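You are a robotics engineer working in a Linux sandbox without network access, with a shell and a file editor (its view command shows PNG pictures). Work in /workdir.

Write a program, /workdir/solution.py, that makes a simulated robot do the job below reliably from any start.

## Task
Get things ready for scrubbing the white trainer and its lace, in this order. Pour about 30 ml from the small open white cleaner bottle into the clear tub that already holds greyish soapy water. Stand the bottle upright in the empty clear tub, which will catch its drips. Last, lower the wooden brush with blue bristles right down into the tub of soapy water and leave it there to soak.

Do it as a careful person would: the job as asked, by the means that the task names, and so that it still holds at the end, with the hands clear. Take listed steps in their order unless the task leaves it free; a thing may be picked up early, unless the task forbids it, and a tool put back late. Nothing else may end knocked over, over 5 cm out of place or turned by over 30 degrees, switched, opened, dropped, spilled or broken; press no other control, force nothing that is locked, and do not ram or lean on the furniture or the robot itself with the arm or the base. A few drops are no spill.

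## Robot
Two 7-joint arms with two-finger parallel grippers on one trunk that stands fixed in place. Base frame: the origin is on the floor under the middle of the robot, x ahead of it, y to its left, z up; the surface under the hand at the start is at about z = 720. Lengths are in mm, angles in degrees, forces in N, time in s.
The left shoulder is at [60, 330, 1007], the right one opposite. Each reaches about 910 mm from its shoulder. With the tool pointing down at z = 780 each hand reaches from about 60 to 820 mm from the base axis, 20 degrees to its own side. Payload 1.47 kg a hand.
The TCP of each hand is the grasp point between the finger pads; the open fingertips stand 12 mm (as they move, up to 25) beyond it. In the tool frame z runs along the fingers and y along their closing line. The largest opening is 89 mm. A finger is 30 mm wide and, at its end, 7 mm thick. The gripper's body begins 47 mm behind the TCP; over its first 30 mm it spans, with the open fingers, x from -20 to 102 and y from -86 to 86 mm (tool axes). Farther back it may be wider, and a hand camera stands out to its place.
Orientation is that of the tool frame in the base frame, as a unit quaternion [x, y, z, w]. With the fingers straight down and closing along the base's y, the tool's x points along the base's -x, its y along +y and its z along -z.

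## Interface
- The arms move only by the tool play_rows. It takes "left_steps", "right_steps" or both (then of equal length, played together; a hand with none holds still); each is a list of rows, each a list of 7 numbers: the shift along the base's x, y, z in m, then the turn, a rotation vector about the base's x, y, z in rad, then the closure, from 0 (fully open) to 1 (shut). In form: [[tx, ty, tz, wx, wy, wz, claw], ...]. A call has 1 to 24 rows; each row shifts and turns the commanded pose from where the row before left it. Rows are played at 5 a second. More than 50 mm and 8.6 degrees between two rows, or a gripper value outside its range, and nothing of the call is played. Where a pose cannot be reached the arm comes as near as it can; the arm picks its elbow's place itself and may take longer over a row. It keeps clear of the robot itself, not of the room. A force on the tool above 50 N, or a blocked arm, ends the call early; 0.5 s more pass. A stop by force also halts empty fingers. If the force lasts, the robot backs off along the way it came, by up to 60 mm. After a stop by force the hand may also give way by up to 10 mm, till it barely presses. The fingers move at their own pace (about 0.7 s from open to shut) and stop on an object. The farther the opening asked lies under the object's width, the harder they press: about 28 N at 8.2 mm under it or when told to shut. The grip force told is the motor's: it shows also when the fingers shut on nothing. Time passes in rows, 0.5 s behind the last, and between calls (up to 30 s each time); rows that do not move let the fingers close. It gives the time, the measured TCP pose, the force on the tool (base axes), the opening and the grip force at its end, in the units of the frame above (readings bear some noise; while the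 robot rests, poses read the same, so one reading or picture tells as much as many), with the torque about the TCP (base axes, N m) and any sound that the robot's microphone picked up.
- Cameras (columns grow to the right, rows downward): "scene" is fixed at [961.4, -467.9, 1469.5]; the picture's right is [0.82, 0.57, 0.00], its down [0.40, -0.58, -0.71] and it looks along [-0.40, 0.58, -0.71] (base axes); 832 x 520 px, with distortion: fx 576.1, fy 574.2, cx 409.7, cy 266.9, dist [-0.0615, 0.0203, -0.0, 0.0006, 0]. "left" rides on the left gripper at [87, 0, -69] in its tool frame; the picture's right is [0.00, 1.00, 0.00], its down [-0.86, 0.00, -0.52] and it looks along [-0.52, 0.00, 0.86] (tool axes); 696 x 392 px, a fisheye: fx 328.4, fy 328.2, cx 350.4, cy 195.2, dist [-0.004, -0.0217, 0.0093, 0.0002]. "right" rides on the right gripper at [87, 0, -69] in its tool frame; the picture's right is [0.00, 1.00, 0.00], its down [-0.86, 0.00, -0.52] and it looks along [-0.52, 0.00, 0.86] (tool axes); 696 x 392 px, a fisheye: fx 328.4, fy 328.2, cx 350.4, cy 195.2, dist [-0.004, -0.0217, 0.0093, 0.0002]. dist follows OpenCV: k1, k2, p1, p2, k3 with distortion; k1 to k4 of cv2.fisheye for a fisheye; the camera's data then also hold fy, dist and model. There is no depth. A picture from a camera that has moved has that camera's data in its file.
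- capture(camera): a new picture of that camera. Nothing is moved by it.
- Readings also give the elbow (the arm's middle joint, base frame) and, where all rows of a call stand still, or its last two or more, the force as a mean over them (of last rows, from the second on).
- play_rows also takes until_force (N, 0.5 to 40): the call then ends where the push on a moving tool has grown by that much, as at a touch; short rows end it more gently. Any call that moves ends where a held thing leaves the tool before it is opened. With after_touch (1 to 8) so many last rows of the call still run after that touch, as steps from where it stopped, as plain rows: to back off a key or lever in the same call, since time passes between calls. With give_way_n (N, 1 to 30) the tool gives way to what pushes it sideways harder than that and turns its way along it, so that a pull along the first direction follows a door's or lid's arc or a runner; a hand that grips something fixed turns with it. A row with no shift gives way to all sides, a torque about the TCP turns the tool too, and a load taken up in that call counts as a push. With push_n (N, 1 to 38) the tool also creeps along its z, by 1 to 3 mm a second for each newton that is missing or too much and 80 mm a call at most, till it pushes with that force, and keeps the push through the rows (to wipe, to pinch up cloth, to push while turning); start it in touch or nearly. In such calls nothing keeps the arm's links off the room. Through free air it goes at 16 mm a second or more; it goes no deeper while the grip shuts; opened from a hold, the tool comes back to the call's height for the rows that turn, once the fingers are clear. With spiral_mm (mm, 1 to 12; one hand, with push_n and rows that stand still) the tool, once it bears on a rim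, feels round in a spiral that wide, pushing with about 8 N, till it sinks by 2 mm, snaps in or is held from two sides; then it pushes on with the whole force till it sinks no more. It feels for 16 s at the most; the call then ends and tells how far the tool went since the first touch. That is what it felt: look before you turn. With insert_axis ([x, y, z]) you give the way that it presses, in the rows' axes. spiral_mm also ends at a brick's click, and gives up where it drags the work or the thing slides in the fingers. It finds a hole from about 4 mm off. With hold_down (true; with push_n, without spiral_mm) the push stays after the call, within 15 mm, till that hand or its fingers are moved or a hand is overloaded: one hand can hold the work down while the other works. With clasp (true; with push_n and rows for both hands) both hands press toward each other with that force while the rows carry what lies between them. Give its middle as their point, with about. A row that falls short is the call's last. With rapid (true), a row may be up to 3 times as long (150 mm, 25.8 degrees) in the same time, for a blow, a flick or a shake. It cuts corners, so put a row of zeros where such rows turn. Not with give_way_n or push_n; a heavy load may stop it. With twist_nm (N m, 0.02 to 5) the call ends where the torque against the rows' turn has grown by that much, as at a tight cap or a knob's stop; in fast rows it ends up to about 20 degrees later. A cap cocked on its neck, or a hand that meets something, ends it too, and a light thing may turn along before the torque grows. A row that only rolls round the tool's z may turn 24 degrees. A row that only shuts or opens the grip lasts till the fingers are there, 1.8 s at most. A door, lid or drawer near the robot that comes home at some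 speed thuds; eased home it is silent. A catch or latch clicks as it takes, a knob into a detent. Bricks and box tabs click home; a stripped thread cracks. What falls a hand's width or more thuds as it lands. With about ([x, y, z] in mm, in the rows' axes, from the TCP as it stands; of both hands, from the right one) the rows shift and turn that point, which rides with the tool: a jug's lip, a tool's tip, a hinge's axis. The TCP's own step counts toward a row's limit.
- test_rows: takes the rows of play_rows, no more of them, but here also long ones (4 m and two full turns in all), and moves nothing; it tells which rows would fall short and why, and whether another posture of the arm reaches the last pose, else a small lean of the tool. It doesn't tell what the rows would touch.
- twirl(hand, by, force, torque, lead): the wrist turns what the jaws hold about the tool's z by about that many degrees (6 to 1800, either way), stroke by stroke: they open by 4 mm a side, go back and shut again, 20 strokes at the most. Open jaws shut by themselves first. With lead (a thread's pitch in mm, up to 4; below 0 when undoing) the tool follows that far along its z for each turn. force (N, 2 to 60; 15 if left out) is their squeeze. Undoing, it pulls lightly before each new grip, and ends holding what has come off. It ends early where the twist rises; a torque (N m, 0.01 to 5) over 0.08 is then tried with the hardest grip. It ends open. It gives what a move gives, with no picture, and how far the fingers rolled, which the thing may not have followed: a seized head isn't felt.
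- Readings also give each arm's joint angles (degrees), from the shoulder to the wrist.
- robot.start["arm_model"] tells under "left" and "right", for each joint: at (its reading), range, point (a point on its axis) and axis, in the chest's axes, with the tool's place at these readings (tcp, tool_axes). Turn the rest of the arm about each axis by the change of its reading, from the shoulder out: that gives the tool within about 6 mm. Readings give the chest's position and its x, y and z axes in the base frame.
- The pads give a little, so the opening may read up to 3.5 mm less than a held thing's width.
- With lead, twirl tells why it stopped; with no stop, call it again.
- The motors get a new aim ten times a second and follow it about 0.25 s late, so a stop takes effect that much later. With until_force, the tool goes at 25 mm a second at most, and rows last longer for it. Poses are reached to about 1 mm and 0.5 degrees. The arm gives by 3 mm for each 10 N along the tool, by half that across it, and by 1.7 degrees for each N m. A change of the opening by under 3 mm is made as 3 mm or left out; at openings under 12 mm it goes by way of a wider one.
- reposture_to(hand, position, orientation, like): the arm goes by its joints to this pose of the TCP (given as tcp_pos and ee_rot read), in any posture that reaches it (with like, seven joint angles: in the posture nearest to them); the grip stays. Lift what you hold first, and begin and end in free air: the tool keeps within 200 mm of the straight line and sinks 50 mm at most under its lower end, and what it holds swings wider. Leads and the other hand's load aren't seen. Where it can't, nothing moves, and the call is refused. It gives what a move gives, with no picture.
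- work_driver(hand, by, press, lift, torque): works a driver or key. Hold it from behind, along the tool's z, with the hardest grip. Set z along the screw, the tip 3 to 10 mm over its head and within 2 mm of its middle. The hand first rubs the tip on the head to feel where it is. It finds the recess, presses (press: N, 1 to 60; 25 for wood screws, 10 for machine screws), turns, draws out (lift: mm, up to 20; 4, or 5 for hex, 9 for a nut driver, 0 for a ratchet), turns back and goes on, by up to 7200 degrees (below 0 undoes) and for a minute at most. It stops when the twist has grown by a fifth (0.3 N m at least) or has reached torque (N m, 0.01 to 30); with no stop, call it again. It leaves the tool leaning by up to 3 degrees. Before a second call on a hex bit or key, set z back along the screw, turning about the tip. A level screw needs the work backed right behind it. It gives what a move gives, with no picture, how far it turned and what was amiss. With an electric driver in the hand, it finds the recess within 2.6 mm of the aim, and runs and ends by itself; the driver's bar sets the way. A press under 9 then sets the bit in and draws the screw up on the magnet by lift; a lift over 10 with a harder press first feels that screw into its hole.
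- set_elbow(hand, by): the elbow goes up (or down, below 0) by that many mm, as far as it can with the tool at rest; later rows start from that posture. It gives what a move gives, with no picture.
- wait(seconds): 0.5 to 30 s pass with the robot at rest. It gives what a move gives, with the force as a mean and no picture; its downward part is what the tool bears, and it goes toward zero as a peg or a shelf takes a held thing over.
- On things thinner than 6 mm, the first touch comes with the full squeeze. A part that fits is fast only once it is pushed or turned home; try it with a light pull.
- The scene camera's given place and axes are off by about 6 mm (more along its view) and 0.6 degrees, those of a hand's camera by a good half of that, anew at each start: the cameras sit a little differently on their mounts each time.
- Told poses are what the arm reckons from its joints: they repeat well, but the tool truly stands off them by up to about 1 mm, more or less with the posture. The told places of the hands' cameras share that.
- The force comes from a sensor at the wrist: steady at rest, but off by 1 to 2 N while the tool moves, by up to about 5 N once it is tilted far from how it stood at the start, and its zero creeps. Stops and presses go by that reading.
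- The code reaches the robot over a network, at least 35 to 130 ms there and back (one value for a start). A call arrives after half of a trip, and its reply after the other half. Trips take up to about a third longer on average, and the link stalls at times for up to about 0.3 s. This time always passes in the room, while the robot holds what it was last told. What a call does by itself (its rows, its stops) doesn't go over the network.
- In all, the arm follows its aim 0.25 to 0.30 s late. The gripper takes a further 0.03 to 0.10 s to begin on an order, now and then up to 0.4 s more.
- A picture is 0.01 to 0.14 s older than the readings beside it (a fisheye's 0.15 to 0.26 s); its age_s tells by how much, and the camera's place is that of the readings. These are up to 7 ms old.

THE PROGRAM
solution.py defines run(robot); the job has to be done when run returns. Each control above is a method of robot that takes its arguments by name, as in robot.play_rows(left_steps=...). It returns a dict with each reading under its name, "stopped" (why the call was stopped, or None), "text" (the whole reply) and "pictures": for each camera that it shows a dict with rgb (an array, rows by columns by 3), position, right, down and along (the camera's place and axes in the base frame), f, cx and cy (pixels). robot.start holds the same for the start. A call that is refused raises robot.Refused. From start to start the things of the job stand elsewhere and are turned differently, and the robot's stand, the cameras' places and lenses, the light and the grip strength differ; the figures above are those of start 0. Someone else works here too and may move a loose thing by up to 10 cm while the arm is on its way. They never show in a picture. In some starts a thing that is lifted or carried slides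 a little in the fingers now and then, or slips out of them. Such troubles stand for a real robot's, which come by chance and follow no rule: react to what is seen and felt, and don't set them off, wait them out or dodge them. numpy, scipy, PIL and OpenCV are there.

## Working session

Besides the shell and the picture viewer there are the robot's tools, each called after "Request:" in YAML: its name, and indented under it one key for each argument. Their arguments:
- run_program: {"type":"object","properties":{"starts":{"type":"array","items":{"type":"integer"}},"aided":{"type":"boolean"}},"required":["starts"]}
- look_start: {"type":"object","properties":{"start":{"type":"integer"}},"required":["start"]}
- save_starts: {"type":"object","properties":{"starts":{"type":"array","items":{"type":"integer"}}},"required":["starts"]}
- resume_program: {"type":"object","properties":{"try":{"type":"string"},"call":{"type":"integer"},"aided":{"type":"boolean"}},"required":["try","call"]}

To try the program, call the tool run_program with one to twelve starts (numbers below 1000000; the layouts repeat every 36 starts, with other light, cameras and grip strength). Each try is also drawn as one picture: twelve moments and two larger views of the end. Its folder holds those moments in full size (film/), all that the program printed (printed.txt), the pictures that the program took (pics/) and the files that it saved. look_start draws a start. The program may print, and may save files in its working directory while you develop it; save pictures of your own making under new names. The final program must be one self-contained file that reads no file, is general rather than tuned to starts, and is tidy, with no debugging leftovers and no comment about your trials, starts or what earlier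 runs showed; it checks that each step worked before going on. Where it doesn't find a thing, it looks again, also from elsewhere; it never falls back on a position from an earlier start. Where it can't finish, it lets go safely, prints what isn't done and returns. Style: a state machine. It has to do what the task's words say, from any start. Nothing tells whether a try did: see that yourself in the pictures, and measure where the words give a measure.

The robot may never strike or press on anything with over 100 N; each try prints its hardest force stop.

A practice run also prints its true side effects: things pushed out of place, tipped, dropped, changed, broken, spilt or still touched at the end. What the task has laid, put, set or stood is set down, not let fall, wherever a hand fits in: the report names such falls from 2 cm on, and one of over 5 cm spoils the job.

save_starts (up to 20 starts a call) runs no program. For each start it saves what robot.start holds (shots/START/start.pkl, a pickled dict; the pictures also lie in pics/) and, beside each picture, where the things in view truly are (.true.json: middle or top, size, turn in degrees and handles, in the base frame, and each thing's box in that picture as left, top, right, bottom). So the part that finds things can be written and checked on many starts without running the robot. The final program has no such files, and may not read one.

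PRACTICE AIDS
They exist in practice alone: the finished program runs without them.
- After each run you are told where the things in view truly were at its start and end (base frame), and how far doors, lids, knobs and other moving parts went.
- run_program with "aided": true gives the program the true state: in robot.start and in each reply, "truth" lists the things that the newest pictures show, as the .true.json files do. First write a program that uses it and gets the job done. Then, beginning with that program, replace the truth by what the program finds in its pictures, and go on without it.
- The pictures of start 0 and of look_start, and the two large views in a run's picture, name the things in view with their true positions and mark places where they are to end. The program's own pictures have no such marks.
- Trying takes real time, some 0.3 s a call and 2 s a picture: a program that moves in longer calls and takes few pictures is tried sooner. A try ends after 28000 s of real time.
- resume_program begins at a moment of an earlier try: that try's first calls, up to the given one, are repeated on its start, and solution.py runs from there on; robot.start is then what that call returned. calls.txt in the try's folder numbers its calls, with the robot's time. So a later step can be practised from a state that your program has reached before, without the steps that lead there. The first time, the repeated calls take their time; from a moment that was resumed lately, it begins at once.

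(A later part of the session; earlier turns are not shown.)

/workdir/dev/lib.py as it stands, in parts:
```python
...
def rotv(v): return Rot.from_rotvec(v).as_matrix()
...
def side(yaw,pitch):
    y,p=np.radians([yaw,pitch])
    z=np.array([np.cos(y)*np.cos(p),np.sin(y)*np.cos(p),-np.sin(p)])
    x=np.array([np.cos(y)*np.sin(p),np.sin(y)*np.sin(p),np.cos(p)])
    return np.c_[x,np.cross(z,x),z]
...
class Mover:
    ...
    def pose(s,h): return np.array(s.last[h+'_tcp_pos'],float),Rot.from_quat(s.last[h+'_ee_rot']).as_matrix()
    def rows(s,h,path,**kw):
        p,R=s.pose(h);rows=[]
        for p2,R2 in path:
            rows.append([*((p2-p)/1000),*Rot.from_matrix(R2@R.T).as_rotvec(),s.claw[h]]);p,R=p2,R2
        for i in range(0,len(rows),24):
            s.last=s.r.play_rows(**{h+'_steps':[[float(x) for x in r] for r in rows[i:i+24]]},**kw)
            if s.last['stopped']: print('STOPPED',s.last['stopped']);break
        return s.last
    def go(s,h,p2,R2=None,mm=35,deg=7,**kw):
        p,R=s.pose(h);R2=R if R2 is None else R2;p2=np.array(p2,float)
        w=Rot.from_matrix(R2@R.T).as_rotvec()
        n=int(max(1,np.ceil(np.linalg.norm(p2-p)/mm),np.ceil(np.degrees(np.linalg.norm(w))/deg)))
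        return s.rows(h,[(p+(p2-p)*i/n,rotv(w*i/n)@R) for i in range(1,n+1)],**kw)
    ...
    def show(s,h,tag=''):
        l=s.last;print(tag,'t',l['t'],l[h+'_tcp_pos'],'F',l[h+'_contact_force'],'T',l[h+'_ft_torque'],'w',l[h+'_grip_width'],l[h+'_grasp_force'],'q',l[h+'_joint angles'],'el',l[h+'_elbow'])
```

Request:
run_program:
  starts: [0]
  aided: true

```text
start 0: the program ran to its end; ended at 53 s after 21 calls; force stops 0; side effects: cleaner bottle is still touched; picture: runs/003_start0/film.png
truly, at the start (base frame, mm): white cleaner bottle middle [848.0, -51.0, 777.0], turned -92.0 degrees; right plastic tub middle [590.0, 67.0, 751.0], turned -96.0 degrees; left plastic tub middle [665.0, -136.0, 751.0], turned 82.0 degrees; blue scrubbing brush middle [863.0, 192.0, 737.0], turned 77.0 degrees; purple toothbrush middle [624.0, 211.0, 728.0], turned 40.0 degrees; black suede brush middle [680.0, 309.0, 730.0], turned -20.0 degrees; white shoelace middle [605.0, 479.0, 735.0]
truly, at the end (base frame, mm): white cleaner bottle middle [831.0, -50.0, 855.0], turned -91.0 degrees; right plastic tub middle [590.0, 67.0, 751.0], turned -96.0 degrees; left plastic tub middle [665.0, -136.0, 751.0], turned 82.0 degrees; blue scrubbing brush middle [863.0, 192.0, 737.0], turned 77.0 degrees; white bottle cap middle [950.0, 20.0, 734.0], turned -90.0 degrees; black polishing block middle [973.0, -127.0, 742.0], turned -94.0 degrees; sponge middle [780.0, -280.0, 736.0]; pale soft brush middle [900.0, -300.0, 737.0], turned -98.0 degrees; green toothbrush middle [990.0, -320.0, 728.0], turned -86.0 degrees; purple toothbrush middle [624.0, 211.0, 728.0], turned 40.0 degrees; spray bottle middle [1140.0, -290.0, 855.0], turned -30.0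 degrees; black suede brush middle [680.0, 309.0, 730.0], turned -20.0 degrees; white shoelace middle [605.0, 479.0, 735.0]
truly, parts that move: spray bottle trigger turns from 0 (shut) to 20 (open) degrees: -0 at the start, -0 to -0 on the way, -0 at the end
ue: [0.0, 0.0, 0.0]
left_grip_width: 88.8
left_grasp_force: 0.0
left_joint angles: [38.1, -20.0, -15.9, 127.8, -5.7, 71.6, -155.1]
left_elbow: [26.9, 373.9, 1300.0]
right_tcp_pos: [845.7, -52.4, 792.2]
right_ee_rot: [0.873, 0.151, 0.456, -0.08]
right_contact_force: [0.4, 0.1, -0.5]
right_mean force: [0.68, 0.08, -0.4]
right_ft_torque: [-0.02, -0.03, 0.0]
right_grip_width: 88.8
right_grasp_force: 0.0
right_joint angles: [18.5, 69.6, -3.8, 64.8, -23.0, -10.5, 24.2]
right_elbow: [338.9, -240.9, 1059.9]
chest position: [-0.1, 0.1, 1007.1]
chest axes: [[1.0, 0.0, 0.0], [0.0, 1.0, 0.0], [0.0, 0.0, 1.0]]
grip t 19.9 [845.3, -52.2, 792.3] F [0.7, 0.3, -0.4] T [-0.04, 0.02, 0.0] w 38.8 28.0 q [19.2, 69.5, -4.8, 65.0, -22.3, -10.7, 24.7] el [338.1, -238.0, 1060.1]
lift t 22.1 [827.9, -51.0, 870.2] F [1.1, 0.1, -1.0] T [-0.02, 0.06, 0.03] w 38.8 27.6 q [18.9, 55.6, -3.0, 77.2, -23.8, -8.7, 24.2] el [318.1, -245.0, 1129.0]
wait t 24.7 [827.9, -51.0, 870.1] F [0.9, 0.2, -1.4] T [-0.01, 0.01, 0.01] w 38.8 28.4 q [18.9, 55.6, -3.0, 77.2, -23.8, -8.7, 24.2] el [318.1, -245.0, 1129.0]
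wait t 27.4 [828.0, -51.0, 870.1] F [0.7, 0.1, -1.3] T [-0.01, 0.01, 0.01] w 38.8 27.8 q [18.9, 55.6, -3.0, 77.2, -23.8, -8.7, 24.2] el [318.1, -245.0, 1129.0]
wait t 30.0 [828.0, -51.0, 870.1] F [0.9, 0.1, -1.2] T [-0.02, 0.03, 0.01] w 38.8 27.8 q [18.9, 55.6, -3.0, 77.2, -23.8, -8.7, 24.2] el [318.1, -245.0, 1129.0]
wait t 32.6 [828.0, -51.0, 870.1] F [0.6, -0.1, -1.3] T [0.02, 0.0, 0.04] w 38.8 27.8 q [18.9, 55.6, -3.0, 77.2, -23.8, -8.7, 24.2] el [318.1, -245.0, 1129.0]
wait t 53.2 [827.9, -51.0, 870.1] F [0.8, 0.3, -1.1] T [-0.03, 0.04, -0.01] w 38.8 27.6 q [18.9, 55.6, -3.0, 77.2, -23.8, -8.7, 24.2] el [318.1, -245.0, 1129.0]
t: 53.2
left_tcp_pos: [416.4, 202.0, 1017.8]
left_ee_rot: [0.0, 1.0, 0.0, 0.0]
left_contact_force: [0.0, 0.0, 0.1]
left_mean force: [0.06, -0.03, 0.05]
left_ft_torque: [0.0, -0.01, -0.01]
left_grip_width: 88.8
left_grasp_force: 0.1
left_joint angles: [38.1, -20.0, -15.9, 127.8, -5.7, 71.6, -155.1]
left_elbow: [26.9, 373.9, 1300.0]
right_tcp_pos: [827.9, -51.0, 870.1]
right_ee_rot: [0.873, 0.151, 0.456, -0.08]
right_contact_force: [0.8, 0.3, -1.1]
right_mean force: [0.75, 0.12, -1.22]
right_ft_torque: [-0.03, 0.04, -0.01]
right_grip_width: 38.8
right_grasp_force: 27.6
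right_joint angles: [18.9, 55.6, -3.0, 77.2, -23.8, -8.7, 24.2]
right_elbow: [318.1, -245.0, 1129.0]
chest position: [-0.1, 0.1, 1007.1]
chest axes: [[1.0, 0.0, 0.0], [0.0, 1.0, 0.0], [0.0, 0.0, 1.0]]
```

```bash
cd /workdir/runs/003_start0; ls . pics film; cat calls.txt | cut -c1-150; grep -v '^left_\|^chest' printed.txt | cut -c1-330 | head -70
```

```text
.:
calls.txt
film
film.png
pics
printed.txt
solution.py

film:
00_0s.png
01_7s.png
02_7s.png
03_13s.png
04_18s.png
05_20s.png
06_20s.png
07_27s.png
08_33s.png
09_53s.png
10_53s.png
11_53s.png

pics:
000_left.json
000_left.png
000_right.json
000_right.png
000_scene.json
000_scene.png
002_right.json
002_right.png
005_right.json
005_right.png
007_right.json
007_right.png
009_right.json
009_right.png
016_right.json
016_right.png
017_scene.json
017_scene.png
027_right.json
027_right.png
1 4.7 s reposture_to
2 4.8 s capture
3 7.0 s play_rows
4 7.1 s capture
5 8.6 s play_rows
6 8.7 s capture
7 10.4 s play_rows
8 10.6 s capture
9 13.2 s wait
10 15.8 s wait
11 18.4 s wait
12 19.9 s play_rows
13 20.0 s capture
14 20.1 s capture
15 22.1 s play_rows
16 24.7 s wait
17 27.4 s wait
18 30.0 s wait
19 32.6 s wait
20 53.2 s wait
21 53.3 s capture
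['white cleaner bottle', 'right plastic tub', 'left plastic tub', 'blue scrubbing brush', 'purple toothbrush', 'black suede brush', 'white shoelace']
{'name': 'white cleaner bottle', 'centre': [848.0, -51.0, 777.0], 'size': [40.0, 40.0, 114.0], 'yaw': -92.0, 'tilt': 0, 'foot_top_z': [720.0, 834.0]} {'name': 'right plastic tub', 'centre': [590.0, 67.0, 751.0], 'size': [112.0, 162.0, 62.0], 'yaw': -96.0, 'tilt': 0, 'foot_top_z': [720.0, 782.0]}
[ 73.27152615 -18.9244875  -47.70216084 142.5926206  -60.49457466
  17.85201105  55.98888987] 0.0020760176906023287
t: 4.7
right_tcp_pos: [499.8, -100.3, 980.1]
right_ee_rot: [0.926, 0.159, 0.337, -0.059]
right_contact_force: [0.3, 0.0, -0.2]
right_ft_torque: [0.0, 0.04, 0.03]
right_grip_width: 88.8
right_grasp_force: 0.1
right_joint angles: [67.7, -17.4, -42.7, 143.2, -56.6, 15.8, 53.2]
right_elbow: [74.2, -390.9, 1298.0]
dict_keys(['stopped', 'text', 't', 'left_tcp_pos', 'left_ee_rot', 'left_contact_force', 'left_ft_torque', 'left_grip_width', 'left_grasp_force', 'left_joint angles', 'left_elbow', 'right_tcp_pos', 'right_ee_rot', 'right_contact_force', 'right_ft_torque', 'right_grip_width', 'right_grasp_force', 'right_joint angles', 'right_elbow
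taken dict_keys(['stopped', 'text', 'taken', 'truth', 'pictures'])
t: 7.0
right_tcp_pos: [763.9, -80.9, 904.5]
right_ee_rot: [0.874, 0.149, 0.455, -0.076]
right_contact_force: [0.6, 0.2, 0.5]
right_ft_torque: [-0.01, 0.06, 0.03]
right_grip_width: 88.8
right_grasp_force: 0.1
right_joint angles: [24.6, 39.7, -11.3, 100.4, -24.7, -16.5, 27.7]
right_elbow: [270.0, -245.0, 1199.9]
right joints allow a turn about the tool's z of: [350.0, -350.0]
 t 8.6 [792.6, -70.0, 828.9] F [0.5, 0.1, -0.6] T [-0.01, -0.01, 0.0] w 88.8 0.1 q [23.8, 54.2, -10.9, 88.7, -22.0, -19.0, 26.8] el [308.9, -230.9, 1137.0]
 t 10.4 [845.7, -52.3, 792.6] F [1.1, 0.1, -0.3] T [-0.02, 0.03, 0.04] w 88.8 0.0 q [18.5, 69.6, -3.8, 64.8, -23.0, -10.5, 24.2] el [338.9, -240.9, 1059.9]
wait t 13.2 [845.7, -52.4, 792.1] F [0.6, -0.1, -0.4] T [-0.01, 0.0, 0.03] w 88.8 0.0 q [18.5, 69.6, -3.8, 64.8, -23.0, -10.5, 24.2] el [338.9, -240.9, 1059.9]
wait t 15.8 [845.7, -52.4, 792.1] F [0.6, 0.0, -0.2] T [-0.03, 0.03, 0.02] w 88.8 0.0 q [18.5, 69.6, -3.8, 64.8, -23.0, -10.5, 24.2] el [338.9, -240.9, 1059.9]
wait t 18.4 [845.7, -52.4, 792.2] F [0.4, 0.1, -0.5] T [-0.02, -0.03, 0.0] w 88.8 0.0 q [18.5, 69.6, -3.8, 64.8, -23.0, -10.5, 24.2] el [338.9, -240.9, 1059.9]
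t: 18.4
right_tcp_pos: [845.7, -52.4, 792.2]
right_ee_rot: [0.873, 0.151, 0.456, -0.08]
right_contact_force: [0.4, 0.1, -0.5]
right_mean force: [0.68, 0.08, -0.4]
right_ft_torque: [-0.02, -0.03, 0.0]
right_grip_width: 88.8
right_grasp_force: 0.0
right_joint angles: [18.5, 69.6, -3.8, 64.8, -23.0, -10.5, 24.2]
right_elbow: [338.9, -240.9, 1059.9]
grip t 19.9 [845.3, -52.2, 792.3] F [0.7, 0.3, -0.4] T [-0.04, 0.02, 0.0] w 38.8 28.0 q [19.2, 69.5, -4.8, 65.0, -22.3, -10.7, 24.7] el [338.1, -238.0, 1060.1]
lift t 22.1 [827.9, -51.0, 870.2] F [1.1, 0.1, -1.0] T [-0.02, 0.06, 0.03] w 38.8 27.6 q [18.9, 55.6, -3.0, 77.2, -23.8, -8.7, 24.2] el [318.1, -245.0, 1129.0]
wait t 24.7 [827.9, -51.0, 870.1] F [0.9, 0.2, -1.4] T [-0.01, 0.01, 0.01] w 38.8 28.4 q [18.9, 55.6, -3.0, 77.2, -23.8, -8.7, 24.2] el [318.1, -245.0, 1129.0]
wait t 27.4 [828.0, -51.0, 870.1] F [0.7, 0.1, -1.3] T [-0.01, 0.01, 0.01] w 38.8 27.8 q [18.9, 55.6, -3.0, 77.2, -23.8, -8.7, 24.2] el [318.1, -245.0, 1129.0]
wait t 30.0 [828.0, -51.0, 870.1] F [0.9, 0.1, -1.2] T [-0.02, 0.03, 0.01] w 38.8 27.8 q [18.9, 55.6, -3.0, 77.2, -23.8, -8.7, 24.2] el [318.1, -245.0, 1129.0]
wait t 32.6 [828.0, -51.0, 870.1] F [0.6, -0.1, -1.3] T [0.02, 0.0, 0.04] w 38.8 27.8 q [18.9, 55.6, -3.0, 77.2, -23.8, -8.7, 24.2] el [318.1, -245.0, 1129.0]
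wait t 53.2 [827.9, -51.0, 870.1] F [0.8, 0.3, -1.1] T [-0.03, 0.04, -0.01] w 38.8 27.6 q [18.9, 55.6, -3.0, 77.2, -23.8, -8.7, 24.2] el [318.1, -245.0, 1129.0]
t: 53.2
right_tcp_pos: [827.9, -51.0, 870.1]
right_ee_rot: [0.873, 0.151, 0.456, -0.08]
right_contact_force: [0.8, 0.3, -1.1]
right_mean force: [0.75, 0.12, -1.22]
right_ft_torque: [-0.03, 0.04, -0.01]
right_grip_width: 38.8
right_grasp_force: 27.6
right_joint angles: [18.9, 55.6, -3.0, 77.2, -23.8, -8.7, 24.2]
right_elbow: [318.1, -245.0, 1129.0]
```

```bash
cd /workdir; cat > dev/mont.py <<'E'
import sys,cv2,numpy as np,os
out,cols,scale=sys.argv[1],int(sys.argv[2]),float(sys.argv[3])
ims=[]
for f in sys.argv[4:]:
    im=cv2.imread(f)
    if ims: 
        im=cv2.resize(im,(ims[0].shape[1],ims[0].shape[0]),interpolation=cv2.INTER_AREA if im.shape[1]>ims[0].shape[1] else cv2.INTER_CUBIC)
    else: im=cv2.resize(im,None,fx=scale,fy=scale,interpolation=cv2.INTER_AREA if scale<1 else cv2.INTER_CUBIC)
    p=f.split('/');cv2.putText(im,(p[-3] if len(p)>2 else '')+' '+p[-1][:-4],(5,15),0,0.45,(0,255,255),1);ims.append(im)
while len(ims)%cols: ims.append(ims[0]*0)
cv2.imwrite('/workdir/view/'+out+'.png',np.vstack([np.hstack(ims[i:i+cols]) for i in range(0,len(ims),cols)]))
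E
python3 dev/mont.py a 2 1 $(ls runs/003_start0/pics/*_right.png | tail -n +2)
```

```text
(no output)
```

View /workdir/view/a.png

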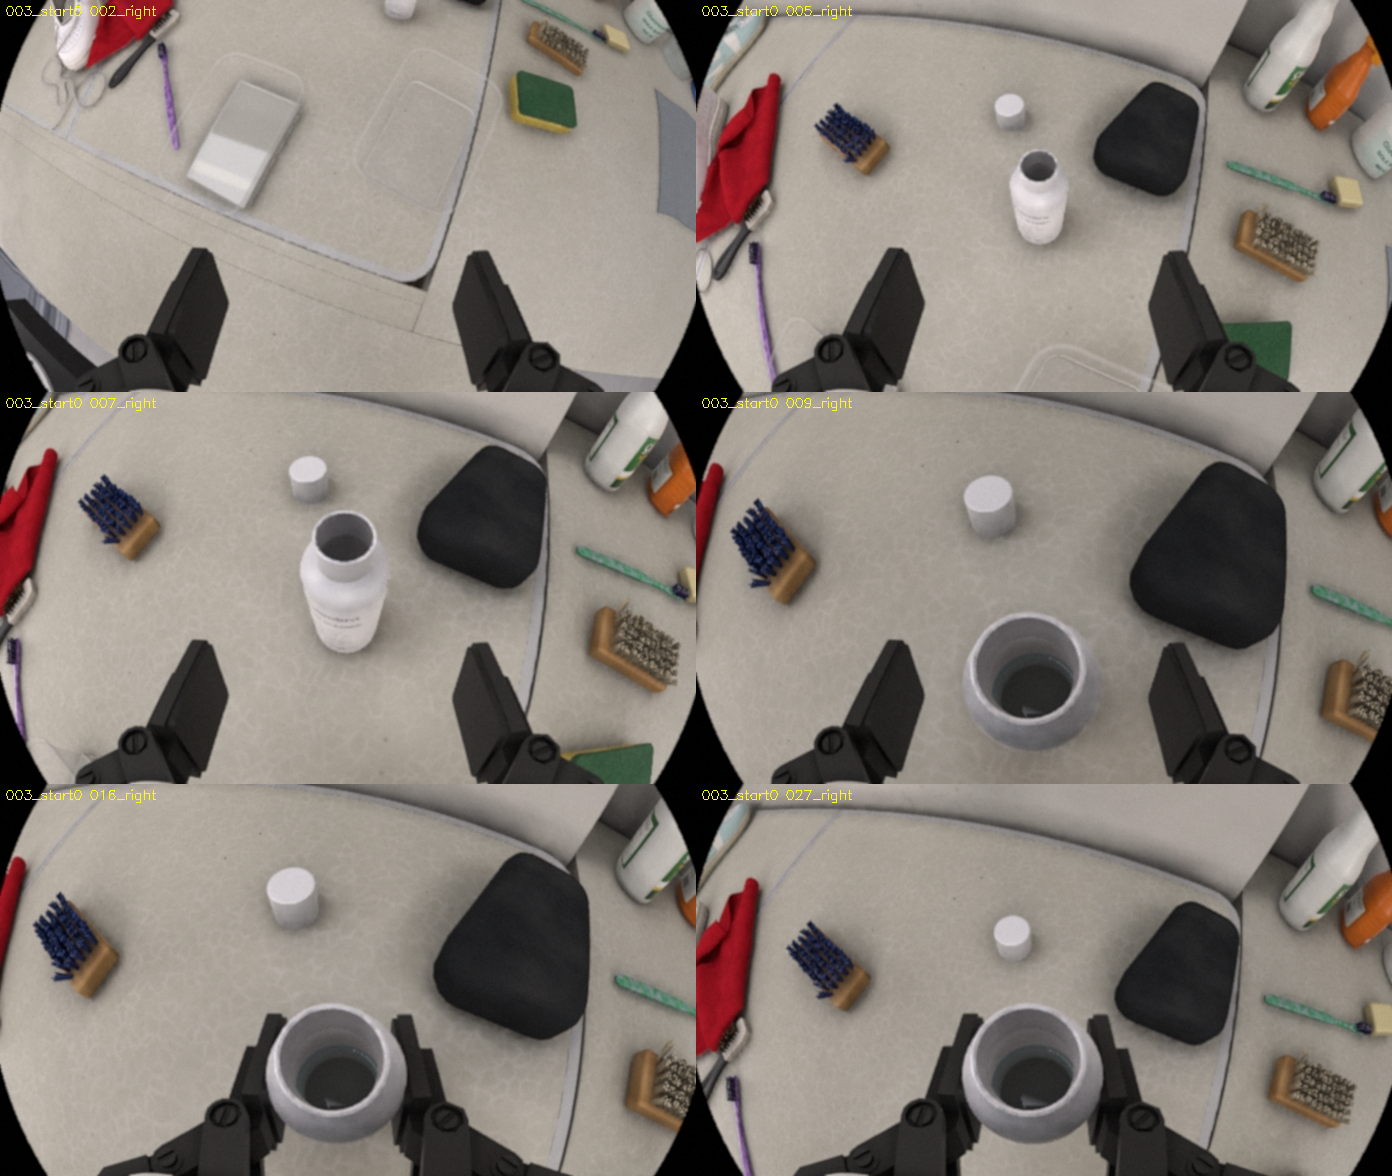

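```bash
cd /workdir; cat > solution.py <<'E'
import sys;sys.path.insert(0,'/workdir/dev')
from lib import *
def run(robot):
    print(list(robot.start.keys())[-6:])
    m=Mover(robot);h='right';m.claw[h]=1.
    for sec,n in [(0.5,24),(2,24),(8,24),(30,16)]:
        F=[]
        for i in range(n):
            r=robot.wait(seconds=sec);F.append(r['right_mean force']+r['left_mean force'])
        F=np.array(F);print(sec,'t',r['t'],'sd',F.std(0).round(3),'diff sd',(np.diff(F,axis=0).std(0)/2**.5).round(3));print(' Rz',F[:,2].tolist());print(' Lz',F[:,5].tolist())
    print(' Rx',F[:,0].tolist(),'Ry',F[:,1].tolist())
E
```

```text
(no output)
```

Request:
resume_program:
  try: "runs/003_start0"
  call: 20
  aided: true

```text
start 0: the program ran to its end; ended at 839 s after 88 calls; force stops 0; side effects: cleaner bottle is still touched; picture: runs/004_start0/film.png
truly, at the start (base frame, mm): white cleaner bottle middle [848.0, -51.0, 777.0], turned -92.0 degrees; right plastic tub middle [590.0, 67.0, 751.0], turned -96.0 degrees; left plastic tub middle [665.0, -136.0, 751.0], turned 82.0 degrees; blue scrubbing brush middle [863.0, 192.0, 737.0], turned 77.0 degrees; purple toothbrush middle [624.0, 211.0, 728.0], turned 40.0 degrees; black suede brush middle [680.0, 309.0, 730.0], turned -20.0 degrees; white shoelace middle [605.0, 479.0, 735.0]
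truly, at the end (base frame, mm): white cleaner bottle middle [831.0, -50.0, 855.0], turned -90.0 degrees; right plastic tub middle [590.0, 67.0, 751.0], turned -96.0 degrees; left plastic tub middle [665.0, -136.0, 751.0], turned 82.0 degrees; blue scrubbing brush middle [863.0, 192.0, 737.0], turned 77.0 degrees; white bottle cap middle [950.0, 20.0, 734.0], turned -90.0 degrees; black polishing block middle [973.0, -127.0, 742.0], turned -94.0 degrees; sponge middle [780.0, -280.0, 736.0]; pale soft brush middle [900.0, -300.0, 737.0], turned -98.0 degrees; green toothbrush middle [990.0, -320.0, 728.0], turned -86.0 degrees; purple toothbrush middle [624.0, 211.0, 728.0], turned 40.0 degrees; spray bottle middle [1140.0, -290.0, 855.0], turned -30.0 degrees; black suede brush middle [680.0, 309.0, 730.0], turned -20.0 degrees; white shoelace middle [605.0, 479.0, 735.0]
['right_elbow', 'chest position', 'chest axes', 'truth', 'pictures', 'arm_model']
0.5 t 80.0 sd [0.018 0.024 0.019 0.012 0.026 0.022] diff sd [0.014 0.018 0.012 0.009 0.008 0.007]
 Rz [-1.23, -1.24, -1.25, -1.24, -1.23, -1.26, -1.3, -1.28, -1.26, -1.25, -1.24, -1.26, -1.28, -1.27, -1.3, -1.29, -1.28, -1.26, -1.26, -1.26, -1.26, -1.27, -1.25, -1.26]
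 Lz [0.08, 0.08, 0.09, 0.09, 0.09, 0.1, 0.12, 0.11, 0.11, 0.12, 0.13, 0.13, 0.15, 0.15, 0.15, 0.16, 0.14, 0.13, 0.13, 0.13, 0.12, 0.13, 0.12, 0.12]
2 t 142.7 sd [0.06  0.022 0.022 0.017 0.029 0.036] diff sd [0.008 0.011 0.012 0.007 0.01  0.01 ]
 Rz [-1.27, -1.28, -1.26, -1.26, -1.25, -1.28, -1.27, -1.27, -1.27, -1.25, -1.24, -1.26, -1.28, -1.28, -1.29, -1.25, -1.25, -1.25, -1.25, -1.27, -1.3, -1.31, -1.31, -1.33]
 Lz [0.13, 0.1, 0.1, 0.08, 0.07, 0.05, 0.04, 0.05, 0.05, 0.06, 0.07, 0.07, 0.09, 0.09, 0.08, 0.08, 0.1, 0.13, 0.13, 0.13, 0.13, 0.15, 0.16, 0.16]
8 t 349.5 sd [0.09  0.033 0.018 0.032 0.053 0.042] diff sd [0.016 0.018 0.013 0.013 0.015 0.013]
 Rz [-1.32, -1.32, -1.34, -1.35, -1.32, -1.35, -1.33, -1.3, -1.3, -1.31, -1.3, -1.29, -1.29, -1.28, -1.31, -1.31, -1.34, -1.31, -1.31, -1.32, -1.3, -1.31, -1.3, -1.31]
 Lz [0.15, 0.13, 0.12, 0.1, 0.08, 0.08, 0.09, 0.1, 0.08, 0.1, 0.09, 0.06, 0.07, 0.07, 0.07, 0.04, 0.04, 0.02, 0.05, 0.07, 0.04, 0.0, 0.0, -0.03]
30 t 839.4 sd [0.085 0.052 0.065 0.106 0.049 0.144] diff sd [0.036 0.025 0.019 0.018 0.025 0.028]
 Rz [-1.34, -1.39, -1.4, -1.35, -1.4, -1.39, -1.41, -1.43, -1.47, -1.48, -1.48, -1.51, -1.53, -1.54, -1.51, -1.54]
 Lz [-0.07, -0.14, -0.18, -0.24, -0.29, -0.34, -0.4, -0.45, -0.45, -0.45, -0.46, -0.53, -0.5, -0.44, -0.49, -0.57]
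 Rx [1.08, 1.08, 1.0, 0.98, 0.99, 0.94, 0.89, 0.8, 0.76, 0.87, 0.87, 0.9, 0.93, 0.95, 0.94, 0.87] Ry [0.15, 0.22, 0.28, 0.29, 0.29, 0.29, 0.26, 0.22, 0.24, 0.26, 0.21, 0.18, 0.14, 0.14, 0.19, 0.19]
```

```bash
cd /workdir; cat > solution.py <<'E'
import sys;sys.path.insert(0,'/workdir/dev')
from lib import *
def run(robot):
    m=Mover(robot);h='right';m.claw[h]=1.
    p,R=m.pose(h)
    ax=R.T@np.array([0,0,1.]);mouth=R.T@np.array([2.5*.94,2.5*.33,42.])
    R0=side(37,35);lip=np.array([590,67,815.])
    def at(tilt):
        s=np.sin(np.radians(35))**2
        al=np.arccos(np.clip((np.cos(np.radians(tilt))-s)/(1-s),-1,1))
        Q=R0@rotv([0,0,-al]);a=Q@ax
        z=lip[2]+max(0,114*np.cos(np.radians(tilt)))
        dn=np.array([0,0,-1.])+a[2]*a;dn=dn/max(np.linalg.norm(dn),.3)
        return np.r_[lip[:2],z]-Q@mouth-12*dn,Q
    m.go(h,*at(0));m.show(h)
    def rec(t):
        r=robot.wait(seconds=1.5);m.last=r
        c=robot.capture(camera=h)
        a=m.pose(h)[1]@ax
        print(t,'%.1f'%np.degrees(np.arccos(a[2])),r['t'],r[h+'_mean force'],r[h+'_joint angles'],[l for l in r['text'].split('\n') if not l.startswith(('left','right','chest','t:'))])
    rec(0);cur=0
    for t in [30,50,60,66,72,76,80,83,86,89,92,95,100,95,89,80,60,30,0]:
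        n=int(np.ceil(abs(t-cur)/3))
        r=m.rows(h,[at(cur+(t-cur)*i/n) for i in range(1,n+1)]);cur=t
        print('   ',[l for l in r['text'].split('\n') if not l.startswith(('left','right','chest','t:'))])
        rec(t)
        if t in(86,100): robot.capture(camera='scene')
E
```

```text
(no output)
```

Request:
resume_program:
  try: "runs/003_start0"
  call: 20
  aided: true

```text
start 0: the program ran to its end; ended at 129 s after 62 calls; force stops 0; side effects: cleaner bottle is still touched; picture: runs/005_start0/film.png
truly, at the start (base frame, mm): white cleaner bottle middle [848.0, -51.0, 777.0], turned -92.0 degrees; right plastic tub middle [590.0, 67.0, 751.0], turned -96.0 degrees; left plastic tub middle [665.0, -136.0, 751.0], turned 82.0 degrees; blue scrubbing brush middle [863.0, 192.0, 737.0], turned 77.0 degrees; purple toothbrush middle [624.0, 211.0, 728.0], turned 40.0 degrees; black suede brush middle [680.0, 309.0, 730.0], turned -20.0 degrees; white shoelace middle [605.0, 479.0, 735.0]
truly, at the end (base frame, mm): white cleaner bottle middle [588.0, 66.0, 869.0], turned -71.0 degrees; right plastic tub middle [590.0, 67.0, 751.0], turned -96.0 degrees; left plastic tub middle [665.0, -136.0, 751.0], turned 82.0 degrees; blue scrubbing brush middle [863.0, 192.0, 737.0], turned 77.0 degrees; purple toothbrush middle [624.0, 211.0, 728.0], turned 40.0 degrees; black suede brush middle [680.0, 309.0, 730.0], turned -20.0 degrees; white bottle cap middle [950.0, 20.0, 734.0], turned -90.0 degrees; red cloth middle [789.0, 404.0, 733.0], its own corners [[621.0, 409.0, 743.0], [802.0, 394.0, 725.0], [881.0, 487.0, 723.0], [838.0, 413.0, 773.0]], 45% lying open; sponge middle [780.0, -280.0, 736.0]; white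 shoelace middle [605.0, 479.0, 735.0]
 t 55.4 [588.5, 65.3, 886.5] F [0.7, 0.2, -1.2] T [0.01, 0.02, 0.02] w 38.4 28.1 q [48.7, 30.5, -16.6, 123.0, -14.4, -28.6, 18.3] el [198.0, -196.0, 1233.9]
0 0.3 57.5 [0.88, 0.36, -1.34] [48.5, 30.5, -16.4, 122.9, -14.6, -28.5, 18.4] []
    []
30 30.2 62.5 [0.73, 0.4, -1.38] [48.8, 33.1, -24.4, 119.2, -30.6, -29.9, -4.0] []
    []
50 50.2 66.8 [0.76, 0.45, -1.41] [53.1, 38.6, -31.8, 115.7, -35.5, -33.5, -20.6] []
    []
60 60.0 70.5 [0.78, 0.42, -1.45] [55.7, 42.5, -36.9, 113.0, -39.1, -36.1, -26.9] []
    []
66 66.3 73.8 [0.9, 0.44, -1.35] [58.1, 44.6, -39.8, 112.2, -39.1, -36.9, -32.6] []
    []
72 72.0 77.0 [0.85, 0.38, -1.49] [59.3, 47.3, -42.0, 110.6, -39.6, -38.2, -37.8] []
    []
76 76.1 80.3 [0.74, 0.36, -1.27] [60.5, 48.9, -43.6, 109.8, -40.2, -38.7, -41.5] []
    []
80 80.4 83.6 [0.84, 0.41, -1.29] [61.9, 51.0, -45.6, 109.0, -39.7, -40.0, -45.7] []
    []
83 83.0 86.7 [0.78, 0.32, -1.35] [62.6, 52.2, -46.7, 108.3, -40.0, -40.3, -48.3] []
    []
86 86.6 89.8 [0.71, 0.36, -1.41] [64.2, 54.2, -48.6, 108.0, -39.0, -41.5, -52.2] []
    []
89 89.2 93.0 [0.77, 0.36, -1.35] [64.5, 55.5, -49.6, 106.9, -40.0, -41.9, -54.7] []
    []
92 92.0 96.1 [0.66, 0.47, -1.27] [65.4, 56.2, -51.0, 106.3, -41.1, -42.0, -57.5] []
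    []
95 95.2 99.2 [0.8, 0.39, -1.25] [67.5, 58.2, -54.0, 106.0, -40.8, -43.7, -60.0] []
    []
100 100.3 103.3 [0.92, 0.46, -0.97] [69.5, 59.7, -57.3, 104.9, -43.0, -43.7, -65.8] []
    []
95 95.3 107.5 [0.85, 0.54, -1.09] [67.4, 58.0, -53.7, 105.9, -40.9, -43.1, -60.4] []
    []
89 89.1 110.8 [0.96, 0.49, -1.04] [64.7, 55.5, -49.9, 107.0, -40.2, -42.1, -54.3] []
    []
80 80.3 114.3 [0.95, 0.45, -1.11] [61.6, 51.1, -45.3, 108.9, -39.6, -40.1, -45.8] []
    []
60 60.3 118.7 [1.0, 0.39, -1.0] [55.6, 41.9, -36.1, 113.5, -38.0, -35.2, -28.4] []
    []
30 30.0 123.7 [0.96, 0.54, -1.04] [49.6, 33.8, -25.8, 118.7, -32.1, -30.6, -2.0] []
    []
0 0.3 128.6 [0.96, 0.42, -1.07] [49.6, 30.8, -17.4, 123.2, -14.0, -29.4, 18.2] []
```

```bash
cd /workdir; ls runs/005_start0/pics/*.png | xargs -n1 basename | tr '\n' ' '; python3 - <<'E'
import cv2,glob,numpy as np
fs=sorted(glob.glob('/workdir/runs/005_start0/pics/*_right.png'))[-20:]
T=[0,30,50,60,66,72,76,80,83,86,89,92,95,100,95,89,80,60,30,0]
ims=[]
for f,t in zip(fs,T):
    im=cv2.imread(f)[200:370,250:420].astype(float)
    im=(255*(im/255)**0.7).astype(np.uint8)
    im=cv2.resize(im,None,fx=2,fy=2,interpolation=cv2.INTER_CUBIC);cv2.putText(im,str(t),(5,20),0,.7,(0,255,255),2);ims.append(im)
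cv2.imwrite('/workdir/view/a.png',np.vstack([np.hstack(ims[i:i+5]) for i in range(0,20,5)]))
sc=sorted(glob.glob('/workdir/runs/005_start0/pics/*_scene.png'))[-1]
cv2.imwrite('/workdir/view/b.png',np.hstack([cv2.imread(fs[13]),cv2.resize(cv2.imread(sc)[150:346,250:550],None,fx=2,fy=2)]))
E
```

```text
031_right.png 035_right.png 039_right.png 042_right.png 046_right.png 049_right.png 053_right.png 056_right.png 060_right.png 063_right.png 064_scene.png 067_right.png 071_right.png 074_right.png 078_right.png 079_scene.png 082_right.png 086_right.png 089_right.png 093_right.png 096_right.png 100_right.png 
```

View /workdir/view/a.png

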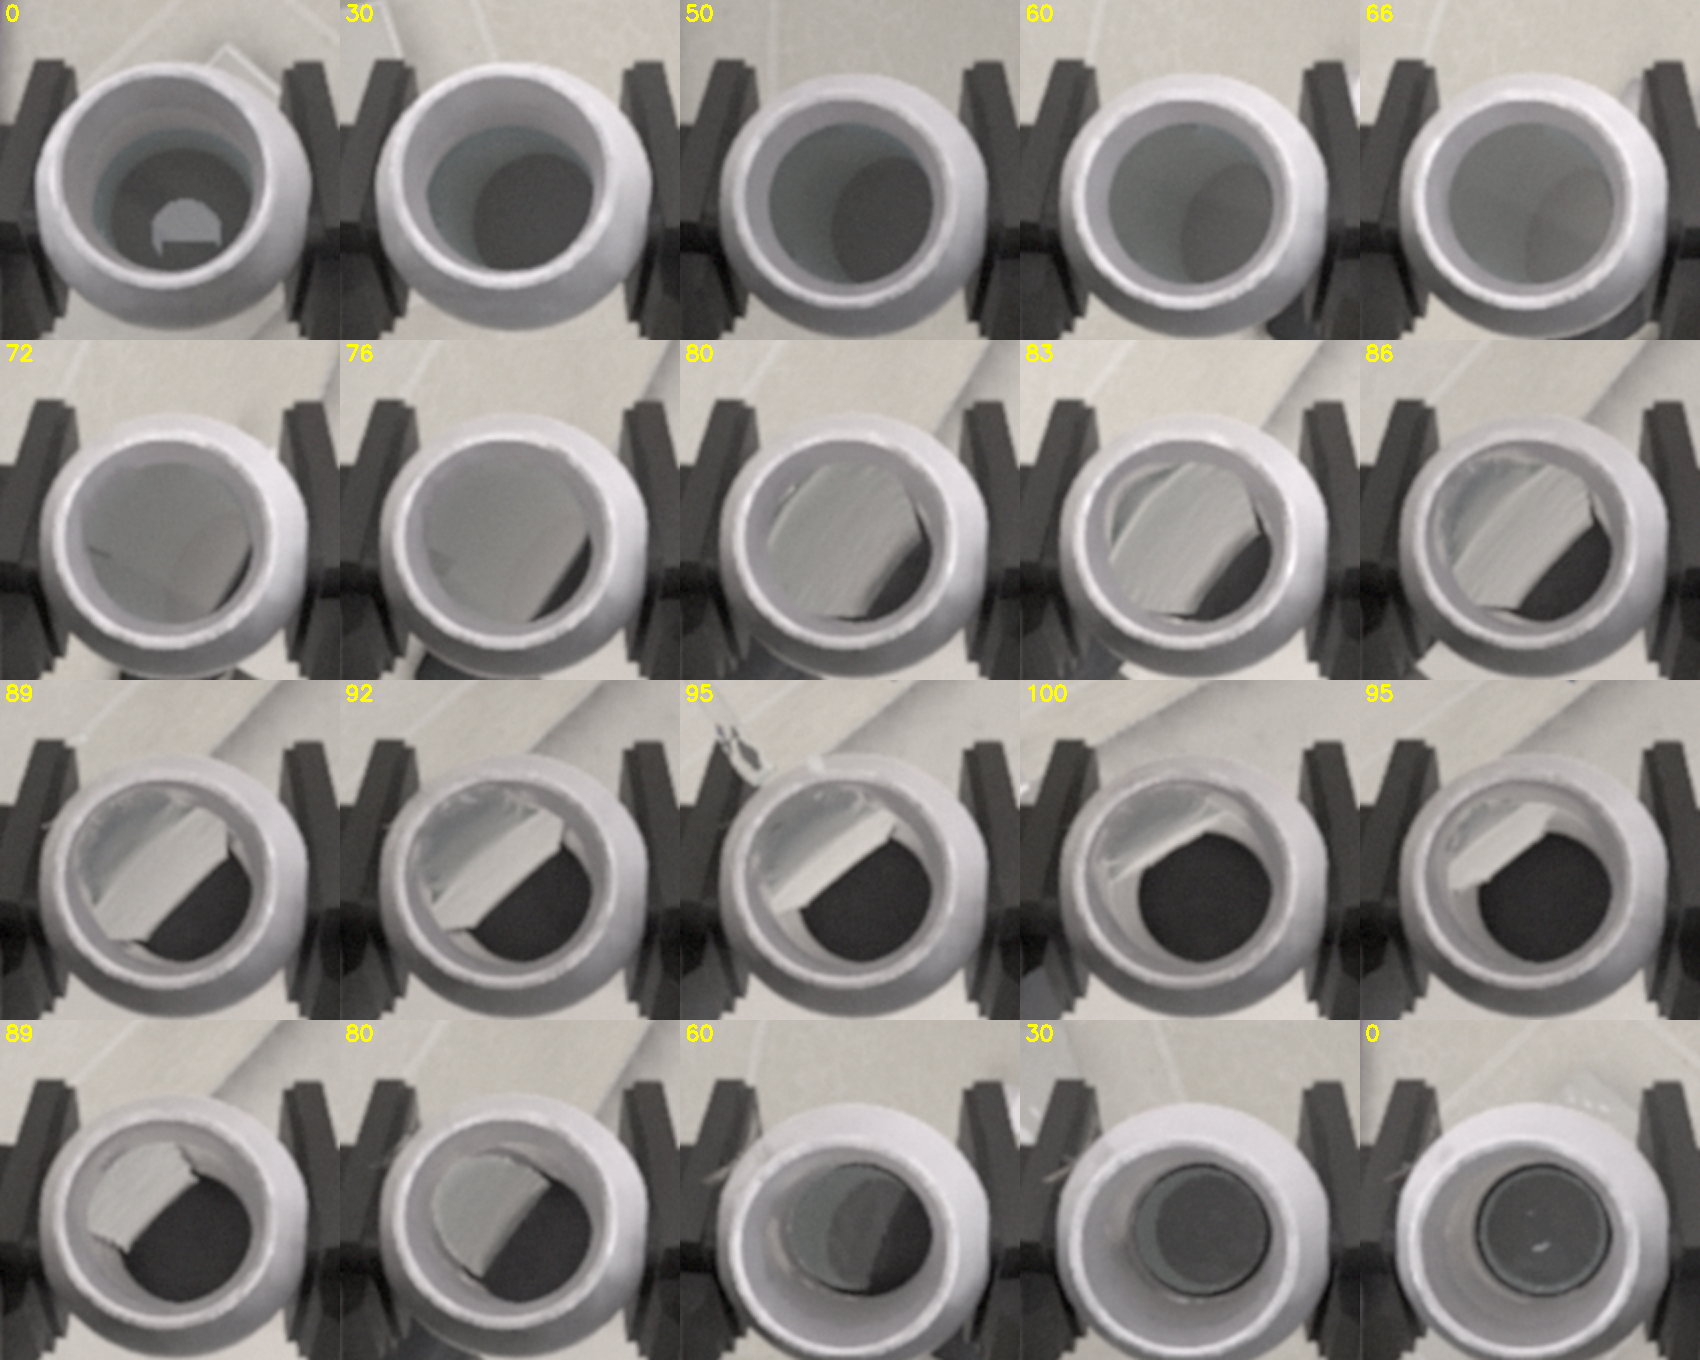

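View /workdir/view/b.png

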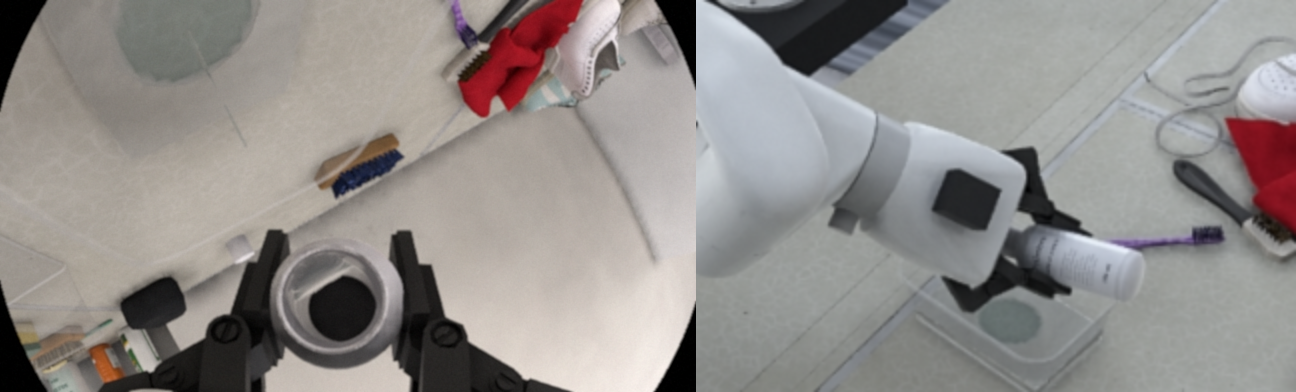

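```bash
cd /workdir; P=runs/005_start0/pics; python3 dev/mont.py a 3 0.8 $P/063_right.png $P/067_right.png $P/071_right.png $P/074_right.png $P/082_right.png $P/089_right.png $P/093_right.png $P/096_right.png $P/100_right.png; python3 - <<'E'
import cv2,glob,numpy as np
fs=sorted(glob.glob('/workdir/runs/005_start0/film/*.png'));print([(f[-12:]) for f in fs],cv2.imread(fs[0]).shape)
a=cv2.imread('/workdir/view/a.png')
row=np.hstack([cv2.resize(cv2.imread(f)[250:370,330:490],(a.shape[1]//4,312),interpolation=cv2.INTER_CUBIC) for f in fs[-5:-1]])
row=cv2.resize(row,(a.shape[1],312))
cv2.imwrite('/workdir/view/a.png',np.vstack([a,row]))
E
```

```text
['m/00_33s.png', 'm/01_53s.png', 'm/02_67s.png', 'm/03_74s.png', 'm/04_80s.png', 'm/05_87s.png', 'm/06_96s.png', '/07_101s.png', '/08_104s.png', '/09_111s.png', '/10_126s.png', '/11_129s.png'] (400, 640, 3)
```

View /workdir/view/a.png

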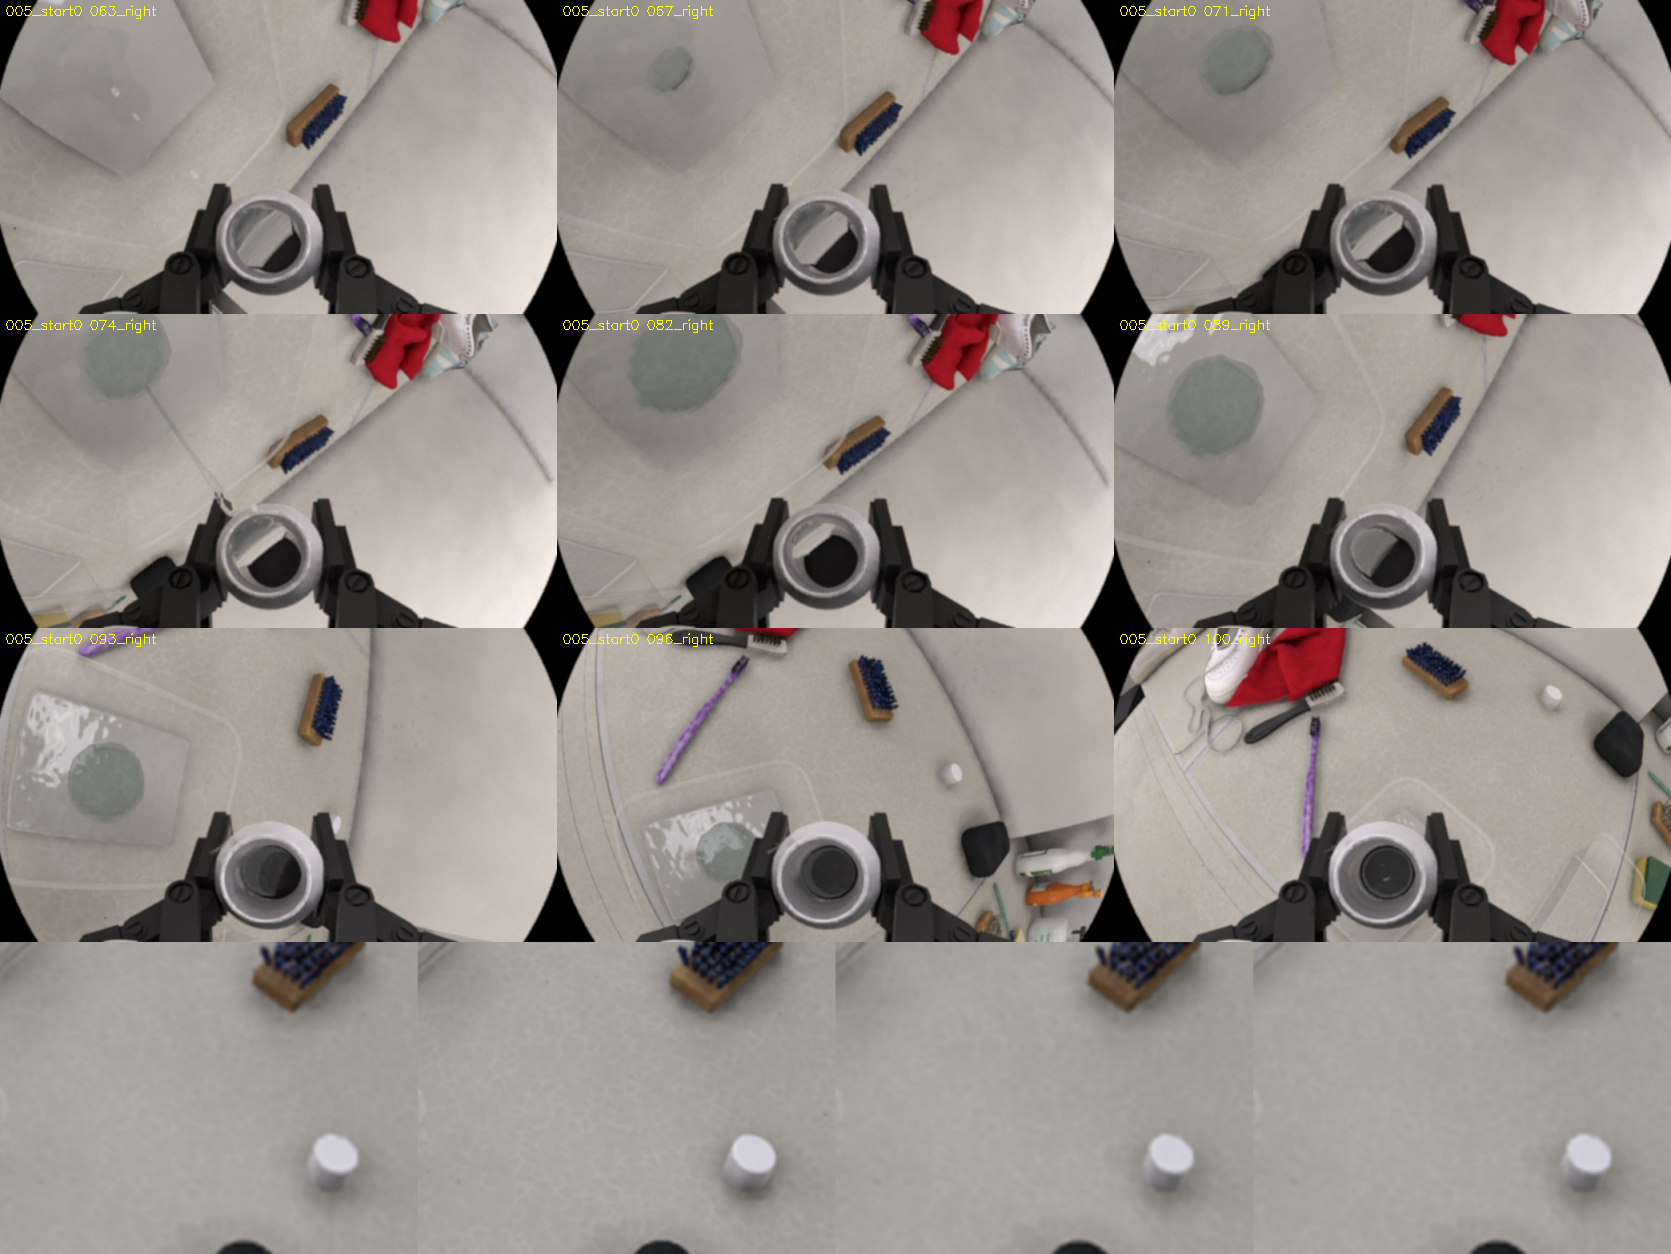

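```bash
cd /workdir; cat > solution.py <<'E'
import sys;sys.path.insert(0,'/workdir/dev')
from lib import *
def run(robot):
    m=Mover(robot);h='right';m.claw[h]=1.
    p,R=m.pose(h)
    ax=R.T@np.array([0,0,1.]);mouth=R.T@np.array([2.5*.94,2.5*.33,42.])
    R0=side(37,35);lip=np.array([590,67,815.])
    def at(tilt):
        s=np.sin(np.radians(35))**2
        al=np.arccos(np.clip((np.cos(np.radians(tilt))-s)/(1-s),-1,1))
        Q=R0@rotv([0,0,-al]);a=Q@ax
        z=lip[2]+max(0,114*np.cos(np.radians(tilt)))
        dn=np.array([0,0,-1.])+a[2]*a;dn=dn/max(np.linalg.norm(dn),.3)
        return np.r_[lip[:2],z]-Q@mouth-12*dn,Q
    m.go(h,*at(0));robot.capture(camera=h)
    def to(a,b,step=3):
        n=int(np.ceil(abs(a-b)/step));return m.rows(h,[at(a+(b-a)*i/n) for i in range(1,n+1)])
    def log(n,pic=False,sec=0.5):
        F=[]
        for i in range(n):
            r=robot.wait(seconds=sec);m.last=r;F.append(r[h+'_mean force'][2])
            if pic: robot.capture(camera=h)
        print(r['t'],F)
    to(0,70);log(5);robot.capture(camera=h)
    for i in range(4):
        to(70,78);log(5);to(78,70);log(5)
    robot.capture(camera=h)
    to(70,80);log(4);robot.capture(camera=h)
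    print('pour');to(80,96,4);log(12,True);log(3,True,4)
    to(96,80,4);log(5);robot.capture(camera=h)
    to(80,110,4);log(3,True,2);to(110,80,4);log(5);robot.capture(camera=h)
    to(80,60);robot.capture(camera=h)
E
```

```text
(no output)
```

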